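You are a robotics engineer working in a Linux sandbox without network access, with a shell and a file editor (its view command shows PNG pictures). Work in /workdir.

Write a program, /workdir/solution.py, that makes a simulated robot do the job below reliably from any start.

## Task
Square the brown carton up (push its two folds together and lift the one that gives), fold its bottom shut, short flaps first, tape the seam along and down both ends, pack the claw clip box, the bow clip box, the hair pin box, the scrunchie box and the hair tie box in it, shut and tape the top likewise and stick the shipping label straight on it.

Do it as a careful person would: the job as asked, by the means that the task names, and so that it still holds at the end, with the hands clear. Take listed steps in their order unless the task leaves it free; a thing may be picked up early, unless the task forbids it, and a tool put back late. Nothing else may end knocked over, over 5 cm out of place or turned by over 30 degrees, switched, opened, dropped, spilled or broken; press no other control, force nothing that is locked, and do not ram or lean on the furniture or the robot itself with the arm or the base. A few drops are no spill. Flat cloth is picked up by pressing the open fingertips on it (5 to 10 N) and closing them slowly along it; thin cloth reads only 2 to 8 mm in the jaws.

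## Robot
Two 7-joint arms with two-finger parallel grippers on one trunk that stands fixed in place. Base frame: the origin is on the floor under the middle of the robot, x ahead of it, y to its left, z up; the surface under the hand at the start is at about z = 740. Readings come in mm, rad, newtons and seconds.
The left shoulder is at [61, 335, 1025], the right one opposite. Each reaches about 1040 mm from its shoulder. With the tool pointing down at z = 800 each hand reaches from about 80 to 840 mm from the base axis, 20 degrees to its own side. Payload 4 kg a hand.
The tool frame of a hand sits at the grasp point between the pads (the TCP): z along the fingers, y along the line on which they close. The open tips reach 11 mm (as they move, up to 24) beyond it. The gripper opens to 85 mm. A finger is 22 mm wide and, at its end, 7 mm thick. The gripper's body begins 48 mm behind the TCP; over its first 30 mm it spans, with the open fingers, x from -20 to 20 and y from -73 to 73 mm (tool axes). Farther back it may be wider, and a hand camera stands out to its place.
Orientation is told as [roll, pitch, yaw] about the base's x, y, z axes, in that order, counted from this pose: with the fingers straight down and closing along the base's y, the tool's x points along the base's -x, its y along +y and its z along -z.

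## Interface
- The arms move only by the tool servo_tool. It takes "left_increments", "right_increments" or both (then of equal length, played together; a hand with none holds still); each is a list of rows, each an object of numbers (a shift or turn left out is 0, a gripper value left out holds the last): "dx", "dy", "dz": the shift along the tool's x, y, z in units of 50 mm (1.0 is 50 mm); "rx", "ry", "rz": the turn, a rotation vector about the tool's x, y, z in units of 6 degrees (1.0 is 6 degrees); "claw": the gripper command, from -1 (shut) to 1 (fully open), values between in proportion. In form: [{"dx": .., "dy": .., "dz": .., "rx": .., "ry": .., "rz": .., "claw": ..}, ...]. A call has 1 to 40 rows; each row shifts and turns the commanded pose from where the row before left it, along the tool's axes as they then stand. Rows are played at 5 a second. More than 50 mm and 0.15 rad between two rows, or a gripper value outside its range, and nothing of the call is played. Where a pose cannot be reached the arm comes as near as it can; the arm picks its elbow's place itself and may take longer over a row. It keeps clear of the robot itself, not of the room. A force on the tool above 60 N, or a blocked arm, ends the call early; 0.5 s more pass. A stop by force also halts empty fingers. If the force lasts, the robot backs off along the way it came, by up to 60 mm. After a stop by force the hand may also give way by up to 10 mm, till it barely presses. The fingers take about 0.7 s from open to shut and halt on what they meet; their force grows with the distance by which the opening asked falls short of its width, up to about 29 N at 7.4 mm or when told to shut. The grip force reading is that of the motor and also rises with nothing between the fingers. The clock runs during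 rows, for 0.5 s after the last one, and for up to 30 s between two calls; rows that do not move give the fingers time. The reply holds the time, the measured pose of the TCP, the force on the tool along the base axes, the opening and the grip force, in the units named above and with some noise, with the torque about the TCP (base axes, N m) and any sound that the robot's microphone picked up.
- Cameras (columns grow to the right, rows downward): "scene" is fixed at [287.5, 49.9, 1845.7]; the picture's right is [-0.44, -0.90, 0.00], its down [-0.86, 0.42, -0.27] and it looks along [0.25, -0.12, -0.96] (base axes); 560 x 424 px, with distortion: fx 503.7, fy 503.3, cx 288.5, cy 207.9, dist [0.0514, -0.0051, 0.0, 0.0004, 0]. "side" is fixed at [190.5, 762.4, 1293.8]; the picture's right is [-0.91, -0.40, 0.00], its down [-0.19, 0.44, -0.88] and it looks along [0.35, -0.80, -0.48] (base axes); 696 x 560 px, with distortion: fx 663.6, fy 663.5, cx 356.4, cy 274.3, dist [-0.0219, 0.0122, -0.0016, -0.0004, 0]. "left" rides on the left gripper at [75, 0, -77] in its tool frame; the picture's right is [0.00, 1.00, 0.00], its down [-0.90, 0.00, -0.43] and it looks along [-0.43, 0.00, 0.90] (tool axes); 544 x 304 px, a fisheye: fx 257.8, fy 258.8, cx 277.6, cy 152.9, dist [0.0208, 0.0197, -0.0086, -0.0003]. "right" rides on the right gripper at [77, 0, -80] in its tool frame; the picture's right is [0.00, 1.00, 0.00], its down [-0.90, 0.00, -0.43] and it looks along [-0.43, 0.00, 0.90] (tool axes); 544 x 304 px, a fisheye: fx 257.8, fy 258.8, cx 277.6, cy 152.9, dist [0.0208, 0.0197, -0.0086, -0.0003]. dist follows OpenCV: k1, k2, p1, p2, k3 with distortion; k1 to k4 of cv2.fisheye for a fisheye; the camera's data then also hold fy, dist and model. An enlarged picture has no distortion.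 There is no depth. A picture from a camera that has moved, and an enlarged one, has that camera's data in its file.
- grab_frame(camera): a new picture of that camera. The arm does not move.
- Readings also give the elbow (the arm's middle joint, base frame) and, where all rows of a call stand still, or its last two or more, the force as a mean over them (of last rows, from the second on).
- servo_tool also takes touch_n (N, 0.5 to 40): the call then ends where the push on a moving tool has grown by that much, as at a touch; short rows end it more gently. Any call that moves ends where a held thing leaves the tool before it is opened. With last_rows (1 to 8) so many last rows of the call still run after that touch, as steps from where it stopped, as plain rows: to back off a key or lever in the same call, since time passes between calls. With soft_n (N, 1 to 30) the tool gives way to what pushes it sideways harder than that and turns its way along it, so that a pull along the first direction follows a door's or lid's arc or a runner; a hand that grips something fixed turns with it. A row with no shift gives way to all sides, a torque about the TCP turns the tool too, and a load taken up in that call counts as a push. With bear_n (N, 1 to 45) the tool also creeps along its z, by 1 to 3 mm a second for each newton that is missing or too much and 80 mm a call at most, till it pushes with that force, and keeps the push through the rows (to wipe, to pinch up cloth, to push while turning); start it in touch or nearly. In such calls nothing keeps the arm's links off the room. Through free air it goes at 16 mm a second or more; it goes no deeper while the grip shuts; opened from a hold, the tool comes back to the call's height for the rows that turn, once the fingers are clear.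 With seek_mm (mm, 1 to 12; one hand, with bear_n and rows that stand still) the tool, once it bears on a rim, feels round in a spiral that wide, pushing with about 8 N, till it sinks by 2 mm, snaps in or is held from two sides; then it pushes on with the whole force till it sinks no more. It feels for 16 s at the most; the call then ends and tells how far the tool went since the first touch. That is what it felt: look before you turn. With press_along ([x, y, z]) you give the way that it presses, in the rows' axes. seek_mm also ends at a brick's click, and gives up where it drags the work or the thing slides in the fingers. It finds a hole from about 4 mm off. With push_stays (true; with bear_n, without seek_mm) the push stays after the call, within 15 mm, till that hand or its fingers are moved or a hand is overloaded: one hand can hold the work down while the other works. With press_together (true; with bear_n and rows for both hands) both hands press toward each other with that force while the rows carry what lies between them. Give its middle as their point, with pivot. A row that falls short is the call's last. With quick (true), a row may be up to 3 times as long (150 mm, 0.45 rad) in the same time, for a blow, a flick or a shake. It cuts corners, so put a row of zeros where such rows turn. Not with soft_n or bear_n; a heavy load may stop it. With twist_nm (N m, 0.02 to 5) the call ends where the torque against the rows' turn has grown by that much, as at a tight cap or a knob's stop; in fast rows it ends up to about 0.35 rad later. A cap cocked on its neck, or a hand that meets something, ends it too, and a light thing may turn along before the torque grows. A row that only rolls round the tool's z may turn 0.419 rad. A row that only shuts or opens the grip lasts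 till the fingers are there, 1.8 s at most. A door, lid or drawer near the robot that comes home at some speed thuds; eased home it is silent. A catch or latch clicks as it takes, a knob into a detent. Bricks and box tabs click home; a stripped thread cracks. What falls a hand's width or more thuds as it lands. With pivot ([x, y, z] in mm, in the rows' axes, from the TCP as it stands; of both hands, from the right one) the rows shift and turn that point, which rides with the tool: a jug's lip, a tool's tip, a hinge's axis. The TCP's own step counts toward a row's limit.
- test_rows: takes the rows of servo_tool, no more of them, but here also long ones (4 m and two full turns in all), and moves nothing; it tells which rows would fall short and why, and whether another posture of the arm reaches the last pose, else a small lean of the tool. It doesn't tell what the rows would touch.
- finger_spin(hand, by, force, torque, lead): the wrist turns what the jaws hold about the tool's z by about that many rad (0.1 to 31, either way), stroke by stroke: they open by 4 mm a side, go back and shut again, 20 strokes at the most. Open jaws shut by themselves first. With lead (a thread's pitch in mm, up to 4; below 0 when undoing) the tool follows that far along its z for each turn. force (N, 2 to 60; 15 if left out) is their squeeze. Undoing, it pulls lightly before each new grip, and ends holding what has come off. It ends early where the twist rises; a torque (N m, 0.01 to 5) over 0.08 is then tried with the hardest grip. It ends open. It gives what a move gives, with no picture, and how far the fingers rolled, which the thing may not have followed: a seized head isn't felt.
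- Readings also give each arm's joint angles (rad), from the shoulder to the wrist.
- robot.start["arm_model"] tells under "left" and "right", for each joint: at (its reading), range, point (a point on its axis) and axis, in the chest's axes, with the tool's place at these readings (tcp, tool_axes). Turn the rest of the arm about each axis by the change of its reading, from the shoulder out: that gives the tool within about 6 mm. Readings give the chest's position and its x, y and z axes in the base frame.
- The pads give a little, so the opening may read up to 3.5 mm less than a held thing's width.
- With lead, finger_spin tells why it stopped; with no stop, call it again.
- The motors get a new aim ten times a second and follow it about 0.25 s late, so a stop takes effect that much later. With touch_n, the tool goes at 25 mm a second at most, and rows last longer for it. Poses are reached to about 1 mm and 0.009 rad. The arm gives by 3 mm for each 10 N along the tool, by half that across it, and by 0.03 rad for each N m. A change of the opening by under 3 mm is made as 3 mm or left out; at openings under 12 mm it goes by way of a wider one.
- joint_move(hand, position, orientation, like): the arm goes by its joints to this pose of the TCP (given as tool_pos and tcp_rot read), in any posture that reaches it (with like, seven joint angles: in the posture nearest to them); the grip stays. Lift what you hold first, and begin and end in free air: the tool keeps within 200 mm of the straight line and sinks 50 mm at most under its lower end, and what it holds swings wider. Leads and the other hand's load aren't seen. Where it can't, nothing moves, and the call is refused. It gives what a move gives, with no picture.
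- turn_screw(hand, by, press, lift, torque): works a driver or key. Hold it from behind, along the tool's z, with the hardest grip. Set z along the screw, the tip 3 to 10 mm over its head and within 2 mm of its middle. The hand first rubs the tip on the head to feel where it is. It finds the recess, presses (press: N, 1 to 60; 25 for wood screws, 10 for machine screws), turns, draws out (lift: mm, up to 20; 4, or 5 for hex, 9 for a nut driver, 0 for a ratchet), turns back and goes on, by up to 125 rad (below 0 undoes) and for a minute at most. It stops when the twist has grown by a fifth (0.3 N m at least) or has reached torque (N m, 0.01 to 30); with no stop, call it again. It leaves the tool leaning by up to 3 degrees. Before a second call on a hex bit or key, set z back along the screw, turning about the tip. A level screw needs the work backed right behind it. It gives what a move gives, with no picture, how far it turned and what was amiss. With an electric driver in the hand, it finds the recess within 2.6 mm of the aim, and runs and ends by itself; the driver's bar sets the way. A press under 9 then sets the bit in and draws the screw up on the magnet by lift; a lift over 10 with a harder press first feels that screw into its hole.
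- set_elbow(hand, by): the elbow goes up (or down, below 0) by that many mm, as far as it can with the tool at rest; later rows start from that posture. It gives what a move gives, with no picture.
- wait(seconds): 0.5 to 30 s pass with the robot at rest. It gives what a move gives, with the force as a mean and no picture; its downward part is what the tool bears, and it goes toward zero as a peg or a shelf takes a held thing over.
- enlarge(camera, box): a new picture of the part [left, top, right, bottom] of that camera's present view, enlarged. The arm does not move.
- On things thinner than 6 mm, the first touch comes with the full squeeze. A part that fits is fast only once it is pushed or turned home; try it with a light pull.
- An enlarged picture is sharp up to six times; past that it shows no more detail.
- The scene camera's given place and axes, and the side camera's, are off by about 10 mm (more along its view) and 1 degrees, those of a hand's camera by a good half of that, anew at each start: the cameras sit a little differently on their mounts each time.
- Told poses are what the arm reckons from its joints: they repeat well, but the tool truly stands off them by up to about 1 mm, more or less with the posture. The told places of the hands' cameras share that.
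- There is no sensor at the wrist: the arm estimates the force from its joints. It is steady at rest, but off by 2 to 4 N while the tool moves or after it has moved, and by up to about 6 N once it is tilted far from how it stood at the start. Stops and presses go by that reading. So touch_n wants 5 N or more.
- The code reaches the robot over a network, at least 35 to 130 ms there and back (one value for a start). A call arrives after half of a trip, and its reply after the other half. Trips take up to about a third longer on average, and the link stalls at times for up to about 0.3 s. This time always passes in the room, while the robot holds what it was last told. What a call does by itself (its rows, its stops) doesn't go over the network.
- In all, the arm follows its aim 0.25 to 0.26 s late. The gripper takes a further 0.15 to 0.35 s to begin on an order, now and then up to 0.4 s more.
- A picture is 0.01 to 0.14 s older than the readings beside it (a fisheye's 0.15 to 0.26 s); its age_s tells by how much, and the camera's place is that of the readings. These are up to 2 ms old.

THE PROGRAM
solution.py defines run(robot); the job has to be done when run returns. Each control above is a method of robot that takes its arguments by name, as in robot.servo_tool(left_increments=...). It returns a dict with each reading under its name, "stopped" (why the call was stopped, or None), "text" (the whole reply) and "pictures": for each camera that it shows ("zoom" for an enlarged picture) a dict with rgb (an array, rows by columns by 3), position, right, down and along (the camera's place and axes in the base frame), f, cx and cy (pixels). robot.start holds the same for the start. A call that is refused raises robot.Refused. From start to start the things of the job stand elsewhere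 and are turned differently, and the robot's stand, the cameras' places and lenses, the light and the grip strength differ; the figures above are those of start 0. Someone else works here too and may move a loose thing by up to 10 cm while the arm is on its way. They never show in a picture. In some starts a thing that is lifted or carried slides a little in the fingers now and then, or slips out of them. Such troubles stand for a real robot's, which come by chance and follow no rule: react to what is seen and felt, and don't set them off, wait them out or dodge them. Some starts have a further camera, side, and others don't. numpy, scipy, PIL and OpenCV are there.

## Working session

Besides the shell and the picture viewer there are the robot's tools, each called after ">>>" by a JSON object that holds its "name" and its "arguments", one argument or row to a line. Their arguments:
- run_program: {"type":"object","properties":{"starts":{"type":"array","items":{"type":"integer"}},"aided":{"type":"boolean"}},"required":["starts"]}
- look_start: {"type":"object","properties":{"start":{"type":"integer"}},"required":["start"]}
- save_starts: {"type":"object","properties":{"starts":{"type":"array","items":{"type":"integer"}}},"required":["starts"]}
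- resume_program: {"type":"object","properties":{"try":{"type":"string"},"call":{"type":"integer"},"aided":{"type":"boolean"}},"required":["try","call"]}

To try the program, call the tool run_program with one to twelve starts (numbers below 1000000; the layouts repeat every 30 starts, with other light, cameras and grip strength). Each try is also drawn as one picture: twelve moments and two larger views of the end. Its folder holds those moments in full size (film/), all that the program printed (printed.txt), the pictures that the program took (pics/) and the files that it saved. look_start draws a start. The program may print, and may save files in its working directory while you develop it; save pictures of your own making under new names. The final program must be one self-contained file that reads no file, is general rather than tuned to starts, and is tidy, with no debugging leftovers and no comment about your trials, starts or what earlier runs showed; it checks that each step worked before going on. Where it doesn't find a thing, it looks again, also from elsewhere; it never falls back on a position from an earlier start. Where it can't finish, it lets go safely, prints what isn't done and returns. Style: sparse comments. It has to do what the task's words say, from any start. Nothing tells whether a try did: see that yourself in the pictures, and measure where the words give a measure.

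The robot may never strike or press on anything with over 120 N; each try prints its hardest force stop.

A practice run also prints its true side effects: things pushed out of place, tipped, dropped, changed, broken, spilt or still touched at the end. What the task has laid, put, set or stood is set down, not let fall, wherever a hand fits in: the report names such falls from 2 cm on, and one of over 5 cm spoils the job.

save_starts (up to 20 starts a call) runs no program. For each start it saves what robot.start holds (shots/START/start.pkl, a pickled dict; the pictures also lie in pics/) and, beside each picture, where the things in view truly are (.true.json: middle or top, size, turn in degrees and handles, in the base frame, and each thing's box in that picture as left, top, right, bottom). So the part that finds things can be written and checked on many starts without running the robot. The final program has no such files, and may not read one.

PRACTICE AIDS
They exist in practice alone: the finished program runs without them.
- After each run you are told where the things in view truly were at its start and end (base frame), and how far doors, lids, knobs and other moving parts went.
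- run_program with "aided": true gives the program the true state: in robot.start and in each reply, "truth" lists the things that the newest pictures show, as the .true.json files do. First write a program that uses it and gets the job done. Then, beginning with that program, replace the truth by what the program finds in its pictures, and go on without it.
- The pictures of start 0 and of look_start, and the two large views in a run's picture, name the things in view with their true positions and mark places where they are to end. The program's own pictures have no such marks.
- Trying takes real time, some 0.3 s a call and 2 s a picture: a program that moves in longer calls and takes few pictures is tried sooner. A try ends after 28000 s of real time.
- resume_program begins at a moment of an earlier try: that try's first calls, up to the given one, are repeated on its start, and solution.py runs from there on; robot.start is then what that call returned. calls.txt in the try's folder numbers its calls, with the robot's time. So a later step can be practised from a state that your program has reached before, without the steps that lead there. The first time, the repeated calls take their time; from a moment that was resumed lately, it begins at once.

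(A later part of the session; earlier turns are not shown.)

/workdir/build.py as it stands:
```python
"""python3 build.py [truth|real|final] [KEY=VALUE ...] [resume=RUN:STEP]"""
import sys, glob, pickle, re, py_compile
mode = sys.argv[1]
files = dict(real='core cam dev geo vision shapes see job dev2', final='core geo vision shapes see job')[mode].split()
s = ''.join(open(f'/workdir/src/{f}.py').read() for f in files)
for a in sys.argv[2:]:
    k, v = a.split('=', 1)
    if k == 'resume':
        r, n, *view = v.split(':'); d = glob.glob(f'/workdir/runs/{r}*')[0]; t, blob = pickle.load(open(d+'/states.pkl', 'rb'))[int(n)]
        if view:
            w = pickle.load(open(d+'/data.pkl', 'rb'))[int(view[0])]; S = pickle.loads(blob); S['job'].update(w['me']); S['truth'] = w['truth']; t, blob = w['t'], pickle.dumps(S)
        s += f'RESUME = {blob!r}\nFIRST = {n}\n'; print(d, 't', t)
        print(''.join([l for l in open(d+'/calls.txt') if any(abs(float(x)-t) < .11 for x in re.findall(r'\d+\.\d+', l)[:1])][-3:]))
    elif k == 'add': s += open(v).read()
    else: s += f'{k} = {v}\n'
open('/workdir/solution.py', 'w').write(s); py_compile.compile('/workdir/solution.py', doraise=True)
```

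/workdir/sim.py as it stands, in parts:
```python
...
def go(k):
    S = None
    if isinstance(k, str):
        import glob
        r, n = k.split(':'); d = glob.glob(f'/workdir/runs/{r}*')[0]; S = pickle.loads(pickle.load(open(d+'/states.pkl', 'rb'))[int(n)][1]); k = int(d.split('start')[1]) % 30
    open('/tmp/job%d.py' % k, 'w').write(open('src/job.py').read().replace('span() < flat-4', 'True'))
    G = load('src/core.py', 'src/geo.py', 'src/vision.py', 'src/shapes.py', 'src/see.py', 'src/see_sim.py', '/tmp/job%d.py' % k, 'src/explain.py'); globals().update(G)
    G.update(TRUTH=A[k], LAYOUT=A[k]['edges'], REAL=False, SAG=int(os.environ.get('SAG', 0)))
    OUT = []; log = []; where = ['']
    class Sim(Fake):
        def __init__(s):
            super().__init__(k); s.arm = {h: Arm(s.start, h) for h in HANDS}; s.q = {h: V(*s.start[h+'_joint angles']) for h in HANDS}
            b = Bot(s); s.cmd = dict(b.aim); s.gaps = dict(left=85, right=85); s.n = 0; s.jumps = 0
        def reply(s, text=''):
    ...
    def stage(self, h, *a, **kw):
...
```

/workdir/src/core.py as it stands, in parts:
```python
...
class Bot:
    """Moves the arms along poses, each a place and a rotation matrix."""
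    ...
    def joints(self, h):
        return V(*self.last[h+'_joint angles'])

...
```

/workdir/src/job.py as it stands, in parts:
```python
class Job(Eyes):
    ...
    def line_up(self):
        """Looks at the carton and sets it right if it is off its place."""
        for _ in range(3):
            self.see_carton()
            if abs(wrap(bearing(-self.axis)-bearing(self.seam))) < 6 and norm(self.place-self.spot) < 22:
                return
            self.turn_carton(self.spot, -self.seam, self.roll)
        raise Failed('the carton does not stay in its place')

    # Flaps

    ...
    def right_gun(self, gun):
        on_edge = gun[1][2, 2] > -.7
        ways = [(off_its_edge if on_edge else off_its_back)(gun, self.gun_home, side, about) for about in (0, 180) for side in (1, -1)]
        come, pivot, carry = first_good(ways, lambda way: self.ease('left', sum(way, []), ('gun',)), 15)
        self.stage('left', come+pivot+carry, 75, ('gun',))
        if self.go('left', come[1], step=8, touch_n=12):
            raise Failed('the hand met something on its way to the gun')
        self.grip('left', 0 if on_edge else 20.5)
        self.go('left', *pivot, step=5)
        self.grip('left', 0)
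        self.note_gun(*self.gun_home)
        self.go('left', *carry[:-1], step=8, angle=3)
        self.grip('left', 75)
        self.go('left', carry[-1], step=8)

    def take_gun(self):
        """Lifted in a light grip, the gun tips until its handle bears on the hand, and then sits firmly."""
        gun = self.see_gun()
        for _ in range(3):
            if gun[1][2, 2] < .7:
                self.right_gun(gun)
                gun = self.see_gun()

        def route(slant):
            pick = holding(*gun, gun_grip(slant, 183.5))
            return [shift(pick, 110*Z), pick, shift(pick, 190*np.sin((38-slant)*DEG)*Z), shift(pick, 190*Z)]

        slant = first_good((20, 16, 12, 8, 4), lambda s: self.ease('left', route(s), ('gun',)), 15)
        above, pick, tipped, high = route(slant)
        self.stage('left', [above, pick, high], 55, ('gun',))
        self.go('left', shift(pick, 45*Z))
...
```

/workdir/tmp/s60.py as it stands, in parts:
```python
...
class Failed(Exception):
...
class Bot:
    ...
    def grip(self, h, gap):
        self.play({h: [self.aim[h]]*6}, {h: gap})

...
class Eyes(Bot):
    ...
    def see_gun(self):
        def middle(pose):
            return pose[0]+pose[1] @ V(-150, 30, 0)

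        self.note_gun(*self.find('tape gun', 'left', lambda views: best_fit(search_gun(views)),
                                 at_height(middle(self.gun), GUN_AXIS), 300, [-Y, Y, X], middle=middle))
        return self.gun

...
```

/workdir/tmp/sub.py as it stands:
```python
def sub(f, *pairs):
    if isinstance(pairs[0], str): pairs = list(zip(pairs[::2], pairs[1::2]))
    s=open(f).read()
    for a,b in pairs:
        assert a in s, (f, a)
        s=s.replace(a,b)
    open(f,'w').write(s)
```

```bash
cd /workdir && cat > tmp/e.py <<'E'
from sub import sub
sub('src/job.py', """        gun = self.see_gun()
        for _ in range(3):
            if gun[1][2, 2] < .7:
                self.right_gun(gun)
                gun = self.see_gun()
""", """        for _ in range(3):
            gun = self.see_gun()
            if gun[1][2, 2] > .7:
                break
            self.right_gun(gun)
        else:
            raise Failed('the gun does not lie right side up')
""", "self.stage('left', come+pivot+carry, 75, ('gun',))", "self.stage('left', come+pivot+carry, 85 if on_edge else 55, ('gun',))",
"self.grip('left', 75)", "self.grip('left', 85 if on_edge else 55)")
E
python3 tmp/e.py; time python3 sim.py 28 2 8 9 6 1 15 11 14 7 | cut -c1-260; python3 build.py real
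```

```text
28 ok calls 574 jumps 125 spot [490.   0.] 52 FLIP:run_tape270:0.8:-0.2
 2 ok calls 553 jumps 105 spot [470. -90.] 60 
 8 ok calls 568 jumps 120 spot [490.  10.] 40 FLIP:run_tape90:0.1:-0.5 FLIP:run_tape270:0.6:-0.0
 9 ok calls 570 jumps 119 spot [490. -50.] 48 FLIP:run_tape270:0.3:-0.2
 6 ok calls 542 jumps 102 spot [480. -50.] 48 
 1 ok calls 563 jumps 113 spot [ 470. -110.] 60 
15 ok calls 577 jumps 117 spot [ 480. -120.] 60 
11 ok calls 557 jumps 110 spot [520.  10.] 44 FLIP:run_tape270:0.4:-0.4
14 ok calls 548 jumps 108 spot [500. -30.] 44 
 7 ok calls 543 jumps 115 spot [500.   0.] 44 FLIP:run_tape90:0.1:-0.6 FLIP:run_tape270:0.1:-0.6
real	4m40.879s
user	9m6.675s
sys	0m2.445s
```

```bash
cd /workdir && grep -n 'def swing' -A20 src/core.py | sed -n 1,22p; cat > exp/h8.py <<'E'
_sw = Bot.swing
def sw(self, h, goals):
    here = self.joints(h)
    _sw(self, h, goals)
    if len(self.arm[h].load) and here[5]*self.joints(h)[5] < 0:
        OUT.append('\n   here %s same-sign goals %d/%d -> %s' % (here.round(1), (goals[:, 5]*here[5] > 0).sum(), len(goals), self.joints(h).round(1)))
Bot.swing = sw
_po = Bot.postures
def po(self, h, route, touch, alone):
    Q, m = _po(self, h, route, touch, alone)
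    if len(self.arm[h].load) and sys._getframe(2).f_code.co_name == 'first_good' and len(route) > 8 and h == 'left': OUT.append('(pos %d neg %d)' % (m[Q[:, 5] > 0].max(initial=-99), m[Q[:, 5] < 0].max(initial=-99)))
    return Q, m
import sys
Bot.postures = po
E
HOOK=exp/h8.py python3 sim.py 28 7 | cut -c1-260
```

```text
425:    def swing(self, h, goals):
426-        """Goes by the joints to one of these postures, in legs so short that the arm keeps to the planned way."""
427-        arm, here = self.arm[h], self.joints(h)
428-        goals = goals[self.random.integers(len(goals), size=400)]
429-        astray = self.random.normal(0, np.linspace(0, .6, 400)[:, None], goals.shape)
430-        via = np.clip((here+goals)/2+astray, arm.low+.3, arm.high-.3)
431-        free = V(*[self.clearance(h, Q, None, False) for Q in np.r_[np.linspace(here, via, 16), np.linspace(via, goals, 16)]])
432-        lengths = np.abs([via-here, goals-via]).max(2)
433-        flips_load = (np.minimum(via[:, 5]*here[5], goals[:, 5]*here[5]) < .4*abs(here[5]))*(len(arm.load) > 0)
434-        i = np.argmin(lengths.sum(0)*(1+20*np.exp(-free/20).mean(0))+2*(np.abs(goals[:, 5]) > 1.75)+6*flips_load)
435-        if free[:, i].min() < min(0, free[0, i], free[-1, i])-8:
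436-            return
437-        for a, b, length in zip((here, via[i]), (via[i], goals[i]), lengths[:, i]):
438-            for posture in np.linspace(a, b, int(length)+2)[1:]:
439-                if not self.jump(h, posture):
440-                    return
441-
442-    def stage_both(self, pairs, gap):
443-        """Each arm leaves room for the other's elbow."""
444-        routes = {h: [pair[i] for pair in pairs] for i, h in enumerate(HANDS)}
445-        Q, margin = self.postures('right', routes['right'], ('carton',), True)
28 ok (pos 40 neg 63) (pos 31 neg 43) 
   here [-1.9 -0.3 -1.7  2.1 -0.5  0.8  0.5] same-sign goals 0/2 -> [-0.2  0.5 -2.   2.  -1.7 -1.3 -1.6] FLIP:run_tape270:0.8:-0.2
7 ok (pos 30 neg 83) 
   here [ 1.2  0.5  1.5  2.1 -0.8  0.8  0.8] same-sign goals 0/2 -> [-0.6  0.5 -2.3  1.9 -2.  -1.2 -1.1] (pos 25 neg 31) 
   here [-2.1 -0.4 -1.9  2.  -0.6  0.7  0.6] same-sign goals 0/1 -> [ 0.1  1.  -2.4  2.1 -1.6 -1.9 -1.5] FLIP:run_tape90:0.1:-0.6 FLIP:run_tape270:0.1:-0.6
```

```bash
cd /workdir && ls && wc -l src/*.py && cat src/core.py
```

```text
__pycache__
build.py
exp
ikstudy.py
mk.sh
mont.py
off.py
pics
runs
shots
sim.py
solution.py
src
start0
tmp
tools.py
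     1 src/arms7.py
   135 src/base0.py
    43 src/calib0.py
    32 src/calib_sift.py
    33 src/cam.py
   474 src/core.py
   304 src/core_old.py
    61 src/dev.py
    91 src/dev2.py
    18 src/explain.py
    54 src/eyes.py
   207 src/geo.py
   592 src/job.py
    38 src/kin0.py
     5 src/layouts.py
    69 src/mv0.py
    68 src/mv1.py
   212 src/see.py
    24 src/see_sim.py
    67 src/see_truth.py
   163 src/shapes.py
   170 src/vision.py
  2861 total
import re
from contextlib import contextmanager, suppress
from copy import copy

import cv2
import numpy as np
from scipy.spatial.distance import cdist
from scipy.spatial.transform import Rotation

DEG = np.pi/180
X, Y, Z = np.eye(3)
DOWN = np.diag([-1., 1., -1.])
HANDS = ('left', 'right')
TABLE, NEAREST_WALL = 740., -500.
NO_LOAD = np.zeros((0, 4))


class Failed(Exception):
    pass


class NoWay(Failed):
    pass


def V(*a):
    return np.array(a, float)


def norm(v):
    return np.linalg.norm(v, axis=-1)


def unit(v):
    return v/norm(v)[..., None]


def level(v):
    return unit(V(v[0], v[1], 0))


def heading(deg):
    return V(np.cos(deg*DEG), np.sin(deg*DEG), 0)


def bearing(v):
    return np.arctan2(v[1], v[0])/DEG


def across(v):
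    return np.cross(Z, v)


def wrap(deg, period=360):
    return (deg+period/2) % period-period/2


def at_height(p, z):
    return V(p[0], p[1], z)


def turn(axis, deg):
    return Rotation.from_rotvec(unit(axis)*deg*DEG).as_matrix()


def placed(points, places, yaws):
    """The points, turned and shifted to each of the places."""
    turns = Rotation.from_rotvec(np.outer(yaws*DEG, Z)).as_matrix()
    return np.einsum('kij,...j->k...i', turns, points)+places.reshape(-1, *[1]*(points.ndim-1), 3)


def rotvec(R):
    return Rotation.from_matrix(R).as_rotvec()


def frame(z, x):
    z = unit(z)
    x = unit(x-z*(z @ x))
    return np.column_stack([x, np.cross(z, x), z])


def first_good(options, score, good=30):
    """The first option that scores well, or else the best."""
    scored = []
    for option in options:
        scored.append((score(option), option))
        if scored[-1][0] >= good:
            return option
    return max(scored, key=lambda s: s[0])[1]


def balls_at(poses, balls):
    return np.array([np.c_[p+balls[:, :3] @ R.T, balls[:, 3]] for p, R in poses])


def tip_reach(gap):
    return 24.3-57*(1-np.sqrt(1-(gap/114-.103)**2))


def at_tip(tip, R, gap=0.):
    return tip-R[:, 2]*tip_reach(gap), R


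def shift(pose, d):
    return pose[0]+d, pose[1]


def steps_between(a, b, step, angle):
    return max(1, int(np.ceil(max(norm(b[0]-a[0])/step, norm(rotvec(a[1].T @ b[1]))/DEG/angle)-1e-6)))


def line(a, b, n):
    w = rotvec(a[1].T @ b[1])
    return [(a[0]+(b[0]-a[0])*k/n, a[1] @ Rotation.from_rotvec(w*k/n).as_matrix()) for k in range(1, n+1)]


def dense(start, ways, step=40., angle=8.):
    """Fills in rows between the given poses, equally many for each hand."""
    out = {h: [] for h in ways}
    for k in range(max(map(len, ways.values()))):
        ends = {h: (out[h][-1] if out[h] else start[h], w[min(k, len(w)-1)]) for h, w in ways.items()}
        n = max(steps_between(*e, step, angle) for e in ends.values())
        for h, e in ends.items():
            out[h] += line(*e, n)
    return out


class Arm:
    """Kinematics for many postures at once."""
    WRIST = V((0, 0, -309, 58), (0, 0, -215, 50))
    RADII = V(58, 60, 52, 52, 58, 50, 48)
    HAND = V((-10, 0, -108, 47), (0, 42, -65, 30), (0, -42, -65, 30), (84, 0, -102, 21), (58, 0, -157, 35))

    def __init__(self, start, hand):
        m = start['arm_model'][hand]
        origin, axes = V(*start['chest position']), np.array(start['chest axes']).T
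        self.zero = V(*m['at'])
        self.low, self.high = np.array(m['range']).T
        self.points = np.array(m['point']) @ axes.T+origin
        self.axes = unit(np.array(m['axis'])) @ axes.T
        self.tcp, self.tool = axes @ m['tcp']+origin, axes @ np.array(m['tool_axes']).T
        self.cross = np.array([np.cross(a, np.eye(3)).T for a in self.axes])
        self.shoulder = self.points[1]
        self.load, self.gap = NO_LOAD, 85.

    def forward(self, Q):
        d = (Q-self.zero)[:, :, None, None]
        turns = np.eye(3)+np.sin(d)*self.cross+(1-np.cos(d))*(self.cross @ self.cross)
        R, t = np.tile(np.eye(3), (len(Q), 1, 1)), np.zeros((len(Q), 3))
        P, A = [], []
        for i in range(7):
            P.append(R @ self.points[i]+t)
            A.append(R @ self.axes[i])
            R = R @ turns[:, i]
            t = P[-1]-R @ self.points[i]
        return R @ self.tcp+t, R @ self.tool, np.stack(P, 1), np.stack(A, 1)

    def solve(self, Q, pose, rounds):
        """Moves the joints as little as possible, as the arm's own control does."""
        for k in range(rounds+1):
            p, R, P, A = self.forward(Q)
            e = np.c_[(pose[0]-p)/300, rotvec(pose[1] @ R.transpose(0, 2, 1))]
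            if k == rounds:
                return Q, norm(e)
            Jt = np.concatenate([np.cross(A, p[:, None]-P)/300, A], 2)
            dq = (Jt @ np.linalg.solve(Jt.transpose(0, 2, 1) @ Jt+1e-3*np.eye(6), e[..., None]))[..., 0]
            dq *= np.minimum(1, .4/(np.abs(dq).max(1, keepdims=True)+1e-9))
            Q = np.clip(Q+dq, self.low, self.high)

    def elbow(self, joints):
        return self.forward(joints[None])[2][0, 3]

    def hand(self):
        return np.r_[[(0, 0, 0, 22+.35*self.gap)], self.HAND, self.load]

    def balls(self, Q):
        """Middles and radii of balls that cover the links, the fingertips, the hand and its load."""
        p, R, P, _ = self.forward(Q)
        shoulder, elbow, wrist, flange = P[:, 1], P[:, 3], P[:, 5], P[:, 6]
        links = np.stack([.4*shoulder+.6*elbow, elbow, (2*elbow+wrist)/3, (elbow+2*wrist)/3, wrist, (wrist+flange)/2, flange], 1)
        hand = self.hand()
        return np.concatenate([links, p[:, None]+hand[:, :3] @ R.transpose(0, 2, 1)], 1), np.r_[self.RADII, hand[:, 3]]


class Room:
    """What the arms must keep clear of: the table, the wall on its right, and boxes around things."""

    def __init__(self):
        self.wall, self.edge = NEAREST_WALL, 200.
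        self.boxes = {}
        self.put('pole', V(-35, 0, 0), 0, (80, 80, 1200))

    def put(self, name, middle, yaw, size):
        self.boxes[name] = at_height(middle, TABLE), turn(Z, yaw), V(size[0]/2, size[1]/2, size[2])

    def drop(self, thing):
        self.boxes = {name: box for name, box in self.boxes.items() if name.split()[0] != thing}

    def distance(self, P, skip=()):
        d = P[..., 1]-self.wall
        if 'table' not in skip:
            d = np.minimum(d, P[..., 2]-TABLE)
        for name, (middle, R, half) in self.boxes.items():
            if name.split()[0] not in skip:
                o = np.abs((P-middle) @ R)-half
                d = np.minimum(d, norm(np.maximum(o, 0))+np.minimum(o.max(-1), 0))
        return d


class Bot:
    """Moves the arms along poses, each a place and a rotation matrix."""

    def __init__(self, robot):
        self.robot, self.last = robot, robot.start
        self.arm = {h: Arm(robot.start, h) for h in HANDS}
        self.room = Room()
        self.random = np.random.default_rng(0)
        self.aim = {h: self.pose(h) for h in HANDS}
        self.heard, self.carrying, self.reserved = '', set(), NO_LOAD

    def call(self, name, **args):
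        try:
            reply = getattr(self.robot, name)(**args)
        except self.robot.Refused as reason:
            raise Failed(str(reason))
        if 'left_tool_pos' in reply:
            self.last = reply
            for h in HANDS:
                self.arm[h].gap = self.gap(h)
        self.room.wall += 15*('right upper arm leant' in reply['text'])
        self.heard += ' '.join(row for row in reply['text'].split('\n') if row.startswith('heard'))
        return reply

    def pose(self, h):
        return V(*self.last[h+'_tool_pos']), Rotation.from_euler('xyz', self.last[h+'_tcp_rot']).as_matrix() @ DOWN

    def joints(self, h):
        return V(*self.last[h+'_joint angles'])

    def force(self, h):
        return V(*self.last[h+'_wrist_force'])

    def gap(self, h):
        return self.last[h+'_finger_gap']

    def lag(self, h):
        """How far the tool stands off its aim, which grows with the force on it."""
        return self.pose(h)[0]-self.aim[h][0]

    def wait(self, seconds):
        self.call('wait', seconds=seconds)

    def rows(self, h, path, gap):
        rows, (p, R) = [], self.aim[h]
        for q, S in path:
            values = np.r_[R.T @ (q-p)/50, rotvec(R.T @ S)/DEG/6]
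            rows.append(dict(zip(('dx', 'dy', 'dz', 'rx', 'ry', 'rz'), values.tolist())))
            p, R = q, S
        if gap is not None:
            rows[0]['claw'] = float(np.clip(gap/42.5-1, -1, 1))
        return rows

    def rows_off_wall(self, path, least=90):
        """How many rows surely leave the right elbow clear of the wall."""
        arm, Q = self.arm['right'], self.joints('right')[None]
        for k, pose in enumerate(path):
            before, Q = Q, arm.solve(Q, pose, 2)[0]
            least += 30*norm(Q-before)[0]
            if arm.elbow(Q[0])[1] < self.room.wall+least:
                return k
        return len(path)

    def mind_wall(self, path):
        """Raises the elbow where it nears the wall; tells how many rows may be played."""
        if self.rows_off_wall(path[:4]) < len(path[:4]):
            self.call('set_elbow', hand='right', by=300)
            if not self.rows_off_wall(path[:1], 70):
                raise Failed('the right elbow would meet the wall')
        return max(1, self.rows_off_wall(path))

    def play(self, paths, gaps, **options):
        """Plays the rows; tells whether an expected touch ended them."""
        done, total = 0, len(next(iter(paths.values())))
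        while done < total:
            n = min(40, total-done)
            if 'right' in paths:
                n = self.mind_wall(paths['right'][done:done+n])
            part = {h: p[done:done+n] for h, p in paths.items()}
            increments = {h+'_increments': self.rows(h, p, gaps.get(h)) for h, p in part.items()}
            reply = self.call('servo_tool', **increments, **options)
            done += n
            short = [row for row in reply['text'].split('\n') if 'out of reach' in row]
            trouble = reply['stopped'] or (short and short[0])
            for h, p in part.items():
                self.aim[h] = self.pose(h) if trouble else p[-1]
            if trouble:
                if 'as much as was asked' in trouble:
                    return True
                if 'left the tool' in trouble and not any(h+' hand' in trouble for h in self.carrying):
                    row = done-n+int(re.search(r'\d+', trouble)[0])
                    return self.play(dense(self.aim, {h: p[row-1:] for h, p in paths.items()}), gaps, **options)
                raise Failed(trouble)
        return False

    def go(self, h, *poses, step=40., angle=8., gap=None, **options):
        return self.play(dense(self.aim, {h: poses}, step, angle), {h: gap}, **options)

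    def both(self, *pairs, step=40., angle=8., **options):
        ways = {h: [pair[i] for pair in pairs] for i, h in enumerate(HANDS)}
        return self.play(dense(self.aim, ways, step, angle), {}, **options)

    def nudge(self, h, d, **options):
        return self.go(h, shift(self.aim[h], d), **options)

    def grip(self, h, gap):
        self.play({h: [self.aim[h]]*6}, {h: gap})

    @contextmanager
    def kept_free(self, balls):
        """Reserves these balls for the other arm's work."""
        self.reserved = balls
        try:
            yield
        finally:
            self.reserved = NO_LOAD

    def clearance(self, h, Q, touch, alone):
        """With touch, the hand is at work: it may meet the table and the things named."""
        B, r = self.arm[h].balls(Q)
        free = self.room.distance(B)-r
        if touch is not None:
            free[:, 5:7] = self.room.distance(B[:, 5:7], touch)-r[5:7]
            free[:, 7] = 1e3
            free[:, 8:] = self.room.distance(B[:, 8:], ('table', *touch))-r[8:]+15
            apart = (cdist(B.reshape(-1, 3), self.reserved[:, :3])-self.reserved[:, 3]).min(1, initial=1e3).reshape(free.shape)
            free = np.minimum(free, apart-r+15*(np.arange(len(r)) > 6))
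        free[:, 1] = np.minimum(free[:, 1], B[:, 1, 1]-self.room.wall-85)
        for side, arm in self.arm.items():
            trunk = np.linspace(at_height(arm.shoulder, 700), arm.shoulder, 6)
            free[:, 3:] = np.minimum(free[:, 3:], norm(B[:, 3:, None]-trunk).min(2)-r[3:]-55)
            if side != h and not alone:
                other, radii = arm.balls(self.joints(side)[None])
                free = np.minimum(free, (norm(B[:, :, None]-other[0])-radii).min(2)-r+15)
        return free.min(1)

    def hand_room(self, poses):
        """How near the gripper comes to anything but the table and the carton."""
        B = balls_at(poses, Arm.HAND)
        return (self.room.distance(B[..., :3], ('table', 'carton'))-B[..., 3]).min()

    def follow(self, h, Q, start, route, touch=None, alone=False):
        """Where each posture ends on this route, and its least margin on the way."""
        arm, margin = self.arm[h], np.full(len(Q), 1e3)
        for pose in dense({h: start}, {h: route}, 50, 10)[h]:
            Q, miss = arm.solve(Q, pose, 3)
            joint, bent_wrist = np.minimum(Q-arm.low, arm.high-Q).min(1)*250, 12+70*np.abs(Q[:, 5])
            margin = np.minimum.reduce([margin, joint, bent_wrist, self.clearance(h, Q, touch, alone), 100-miss*2e4])
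        return Q, margin

    def sweep(self, h, joints, route, balls=None):
        """The balls that the arm passes through on this route."""
        arm, Q, passed = self.arm[h], joints[None], []
        for pose in dense({h: route[0]}, {h: route}, 50, 10)[h]:
            Q = arm.solve(Q, pose, 3)[0]
            middles, radii = arm.balls(Q)
            passed.append(np.c_[middles[0], radii][:balls])
        return np.concatenate(passed)

    def postures(self, h, route, touch, alone):
        seeds = self.random.uniform((-1.8, 0, -2, .5, -2.8, -1.9, -2.9), (1.8, 1.9, 2, 2.4, 2.8, 1.9, 2.9), (128, 7))
        seeds[0] = self.joints(h)
        Q, miss = self.arm[h].solve(seeds, route[0], 25)
        Q = Q[np.argsort(miss)[:max(1, np.sum(miss < 2e-3))]]
        return Q, self.follow(h, Q, route[0], route, touch, alone)[1]

    def ease(self, h, route, touch=('carton',), alone=True):
        """The margin that the best posture keeps on this route."""
        return self.postures(h, route, touch, alone)[1].max()

    def directly(self, h, route, touch=('carton',), alone=False):
        """The margin kept by going to the route in a straight line and along it."""
        q, there = self.follow(h, self.joints(h)[None], self.aim[h], route[:1])
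        return min(there[0]+10, self.follow(h, q, route[0], route, touch, alone)[1][0])

    def choose(self, h, routes, touch=('carton',)):
        """A route that the arm can take as it stands, or else the easiest."""
        route = first_good(routes, lambda r: self.directly(h, r, touch), 25)
        return route if self.directly(h, route, touch) >= 25 else first_good(routes, lambda r: self.ease(h, r, touch, False))

    def ladder(self, h, pose):
        """Poses above this one, from the lowest in which the hand is well clear of all things down to itself."""
        poses, balls = [], self.arm[h].hand()
        for z in range(0, 181, 30):
            poses.insert(0, shift(pose, z*Z))
            if (self.room.distance(poses[0][0]+balls[:, :3] @ pose[1].T)-balls[:, 3]).min() > 45:
                break
        return poses

    def stage(self, h, route, gap=None, touch=('carton',), alone=False):
        """Goes to the route's first pose, in a posture that is good for all of it."""
        first, pace = route[0], dict(step=25, angle=5) if len(self.arm[h].load) else {}
        best = self.directly(h, route, touch, alone)
        if best < 25:
            here = self.joints(h)[None]
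            self.go(h, first_good(self.ladder(h, self.aim[h]), lambda p: self.follow(h, here, self.aim[h], [p], touch)[1][0], 5), **pace)
            enough = min(25, self.ease(h, route, touch, alone)-8)
            route = [first_good(self.ladder(h, first), lambda p: self.ease(h, [p]+route, touch, alone), enough)]+route
            best = self.change_posture(h, route, touch, alone)
        self.go(h, route[0], first, gap=gap, **pace)
        return best

    def change_posture(self, h, route, touch, alone):
        for _ in range(8):
            best = self.directly(h, route, touch, alone)
            if best >= 25:
                return best
            Q, margin = first_good((self.postures(h, route, touch, alone) for _ in range(4)), lambda found: found[1].max(), 10)
            margin = np.minimum(margin, self.clearance(h, Q, None, False)+10)
            if best > np.clip(margin.max()-7, -10, 18):
                return best
            if margin.max() > -10:
                self.swing(h, Q[margin > min(margin.max()-4, 32)])
        raise NoWay(f'the {h} arm has no clear way')

    def swing(self, h, goals):
        """Goes by the joints to one of these postures, in legs so short that the arm keeps to the planned way."""
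        arm, here = self.arm[h], self.joints(h)
        goals = goals[self.random.integers(len(goals), size=400)]
        astray = self.random.normal(0, np.linspace(0, .6, 400)[:, None], goals.shape)
        via = np.clip((here+goals)/2+astray, arm.low+.3, arm.high-.3)
        free = V(*[self.clearance(h, Q, None, False) for Q in np.r_[np.linspace(here, via, 16), np.linspace(via, goals, 16)]])
        lengths = np.abs([via-here, goals-via]).max(2)
        flips_load = (np.minimum(via[:, 5]*here[5], goals[:, 5]*here[5]) < .4*abs(here[5]))*(len(arm.load) > 0)
        i = np.argmin(lengths.sum(0)*(1+20*np.exp(-free/20).mean(0))+2*(np.abs(goals[:, 5]) > 1.75)+6*flips_load)
        if free[:, i].min() < min(0, free[0, i], free[-1, i])-8:
            return
        for a, b, length in zip((here, via[i]), (via[i], goals[i]), lengths[:, i]):
            for posture in np.linspace(a, b, int(length)+2)[1:]:
                if not self.jump(h, posture):
                    return

    def stage_both(self, pairs, gap):
        """Each arm leaves room for the other's elbow."""
        routes = {h: [pair[i] for pair in pairs] for i, h in enumerate(HANDS)}
        Q, margin = self.postures('right', routes['right'], ('carton',), True)
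        joints = Q[margin.argmax()]
        for h, other in (HANDS, HANDS[::-1]):
            with self.kept_free(self.sweep(other, joints, routes[other], 3)-(0, 0, 0, 25)):
                self.stage(h, routes[h], gap, alone=True)
            joints = self.joints(h)

    def ease_both(self, pairs):
        return min(self.ease(h, [pair[i] for pair in pairs]) for i, h in enumerate(HANDS))

    def resting_place(self, h):
        return V(430, 330 if h == 'left' else max(-400, self.room.wall+215), 1110)

    def park(self, h, gap=None):
        poses = [(self.resting_place(h), frame(-Z, heading(yaw))) for yaw in (0, 60, -60, 120, -120)]
        self.stage(h, [max(poses, key=lambda pose: min(self.directly(h, [pose]), 40))], gap)
        if abs(self.arm[h].elbow(self.joints(h))[1]) < 270:
            self.call('set_elbow', hand=h, by=300)

    def jump(self, h, posture):
        (place,), (R,), *_ = self.arm[h].forward(posture[None])
        angles = Rotation.from_matrix(R @ DOWN.T).as_euler('xyz')
        try:
            reply = self.call('joint_move', hand=h, position=place.tolist(), orientation=angles.tolist(), like=posture.tolist())
        except Failed:
            return False
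        self.aim[h] = self.pose(h)
        if reply['stopped']:
            raise Failed(reply['stopped'])
        return np.abs(self.joints(h)-posture).max() < .4
```

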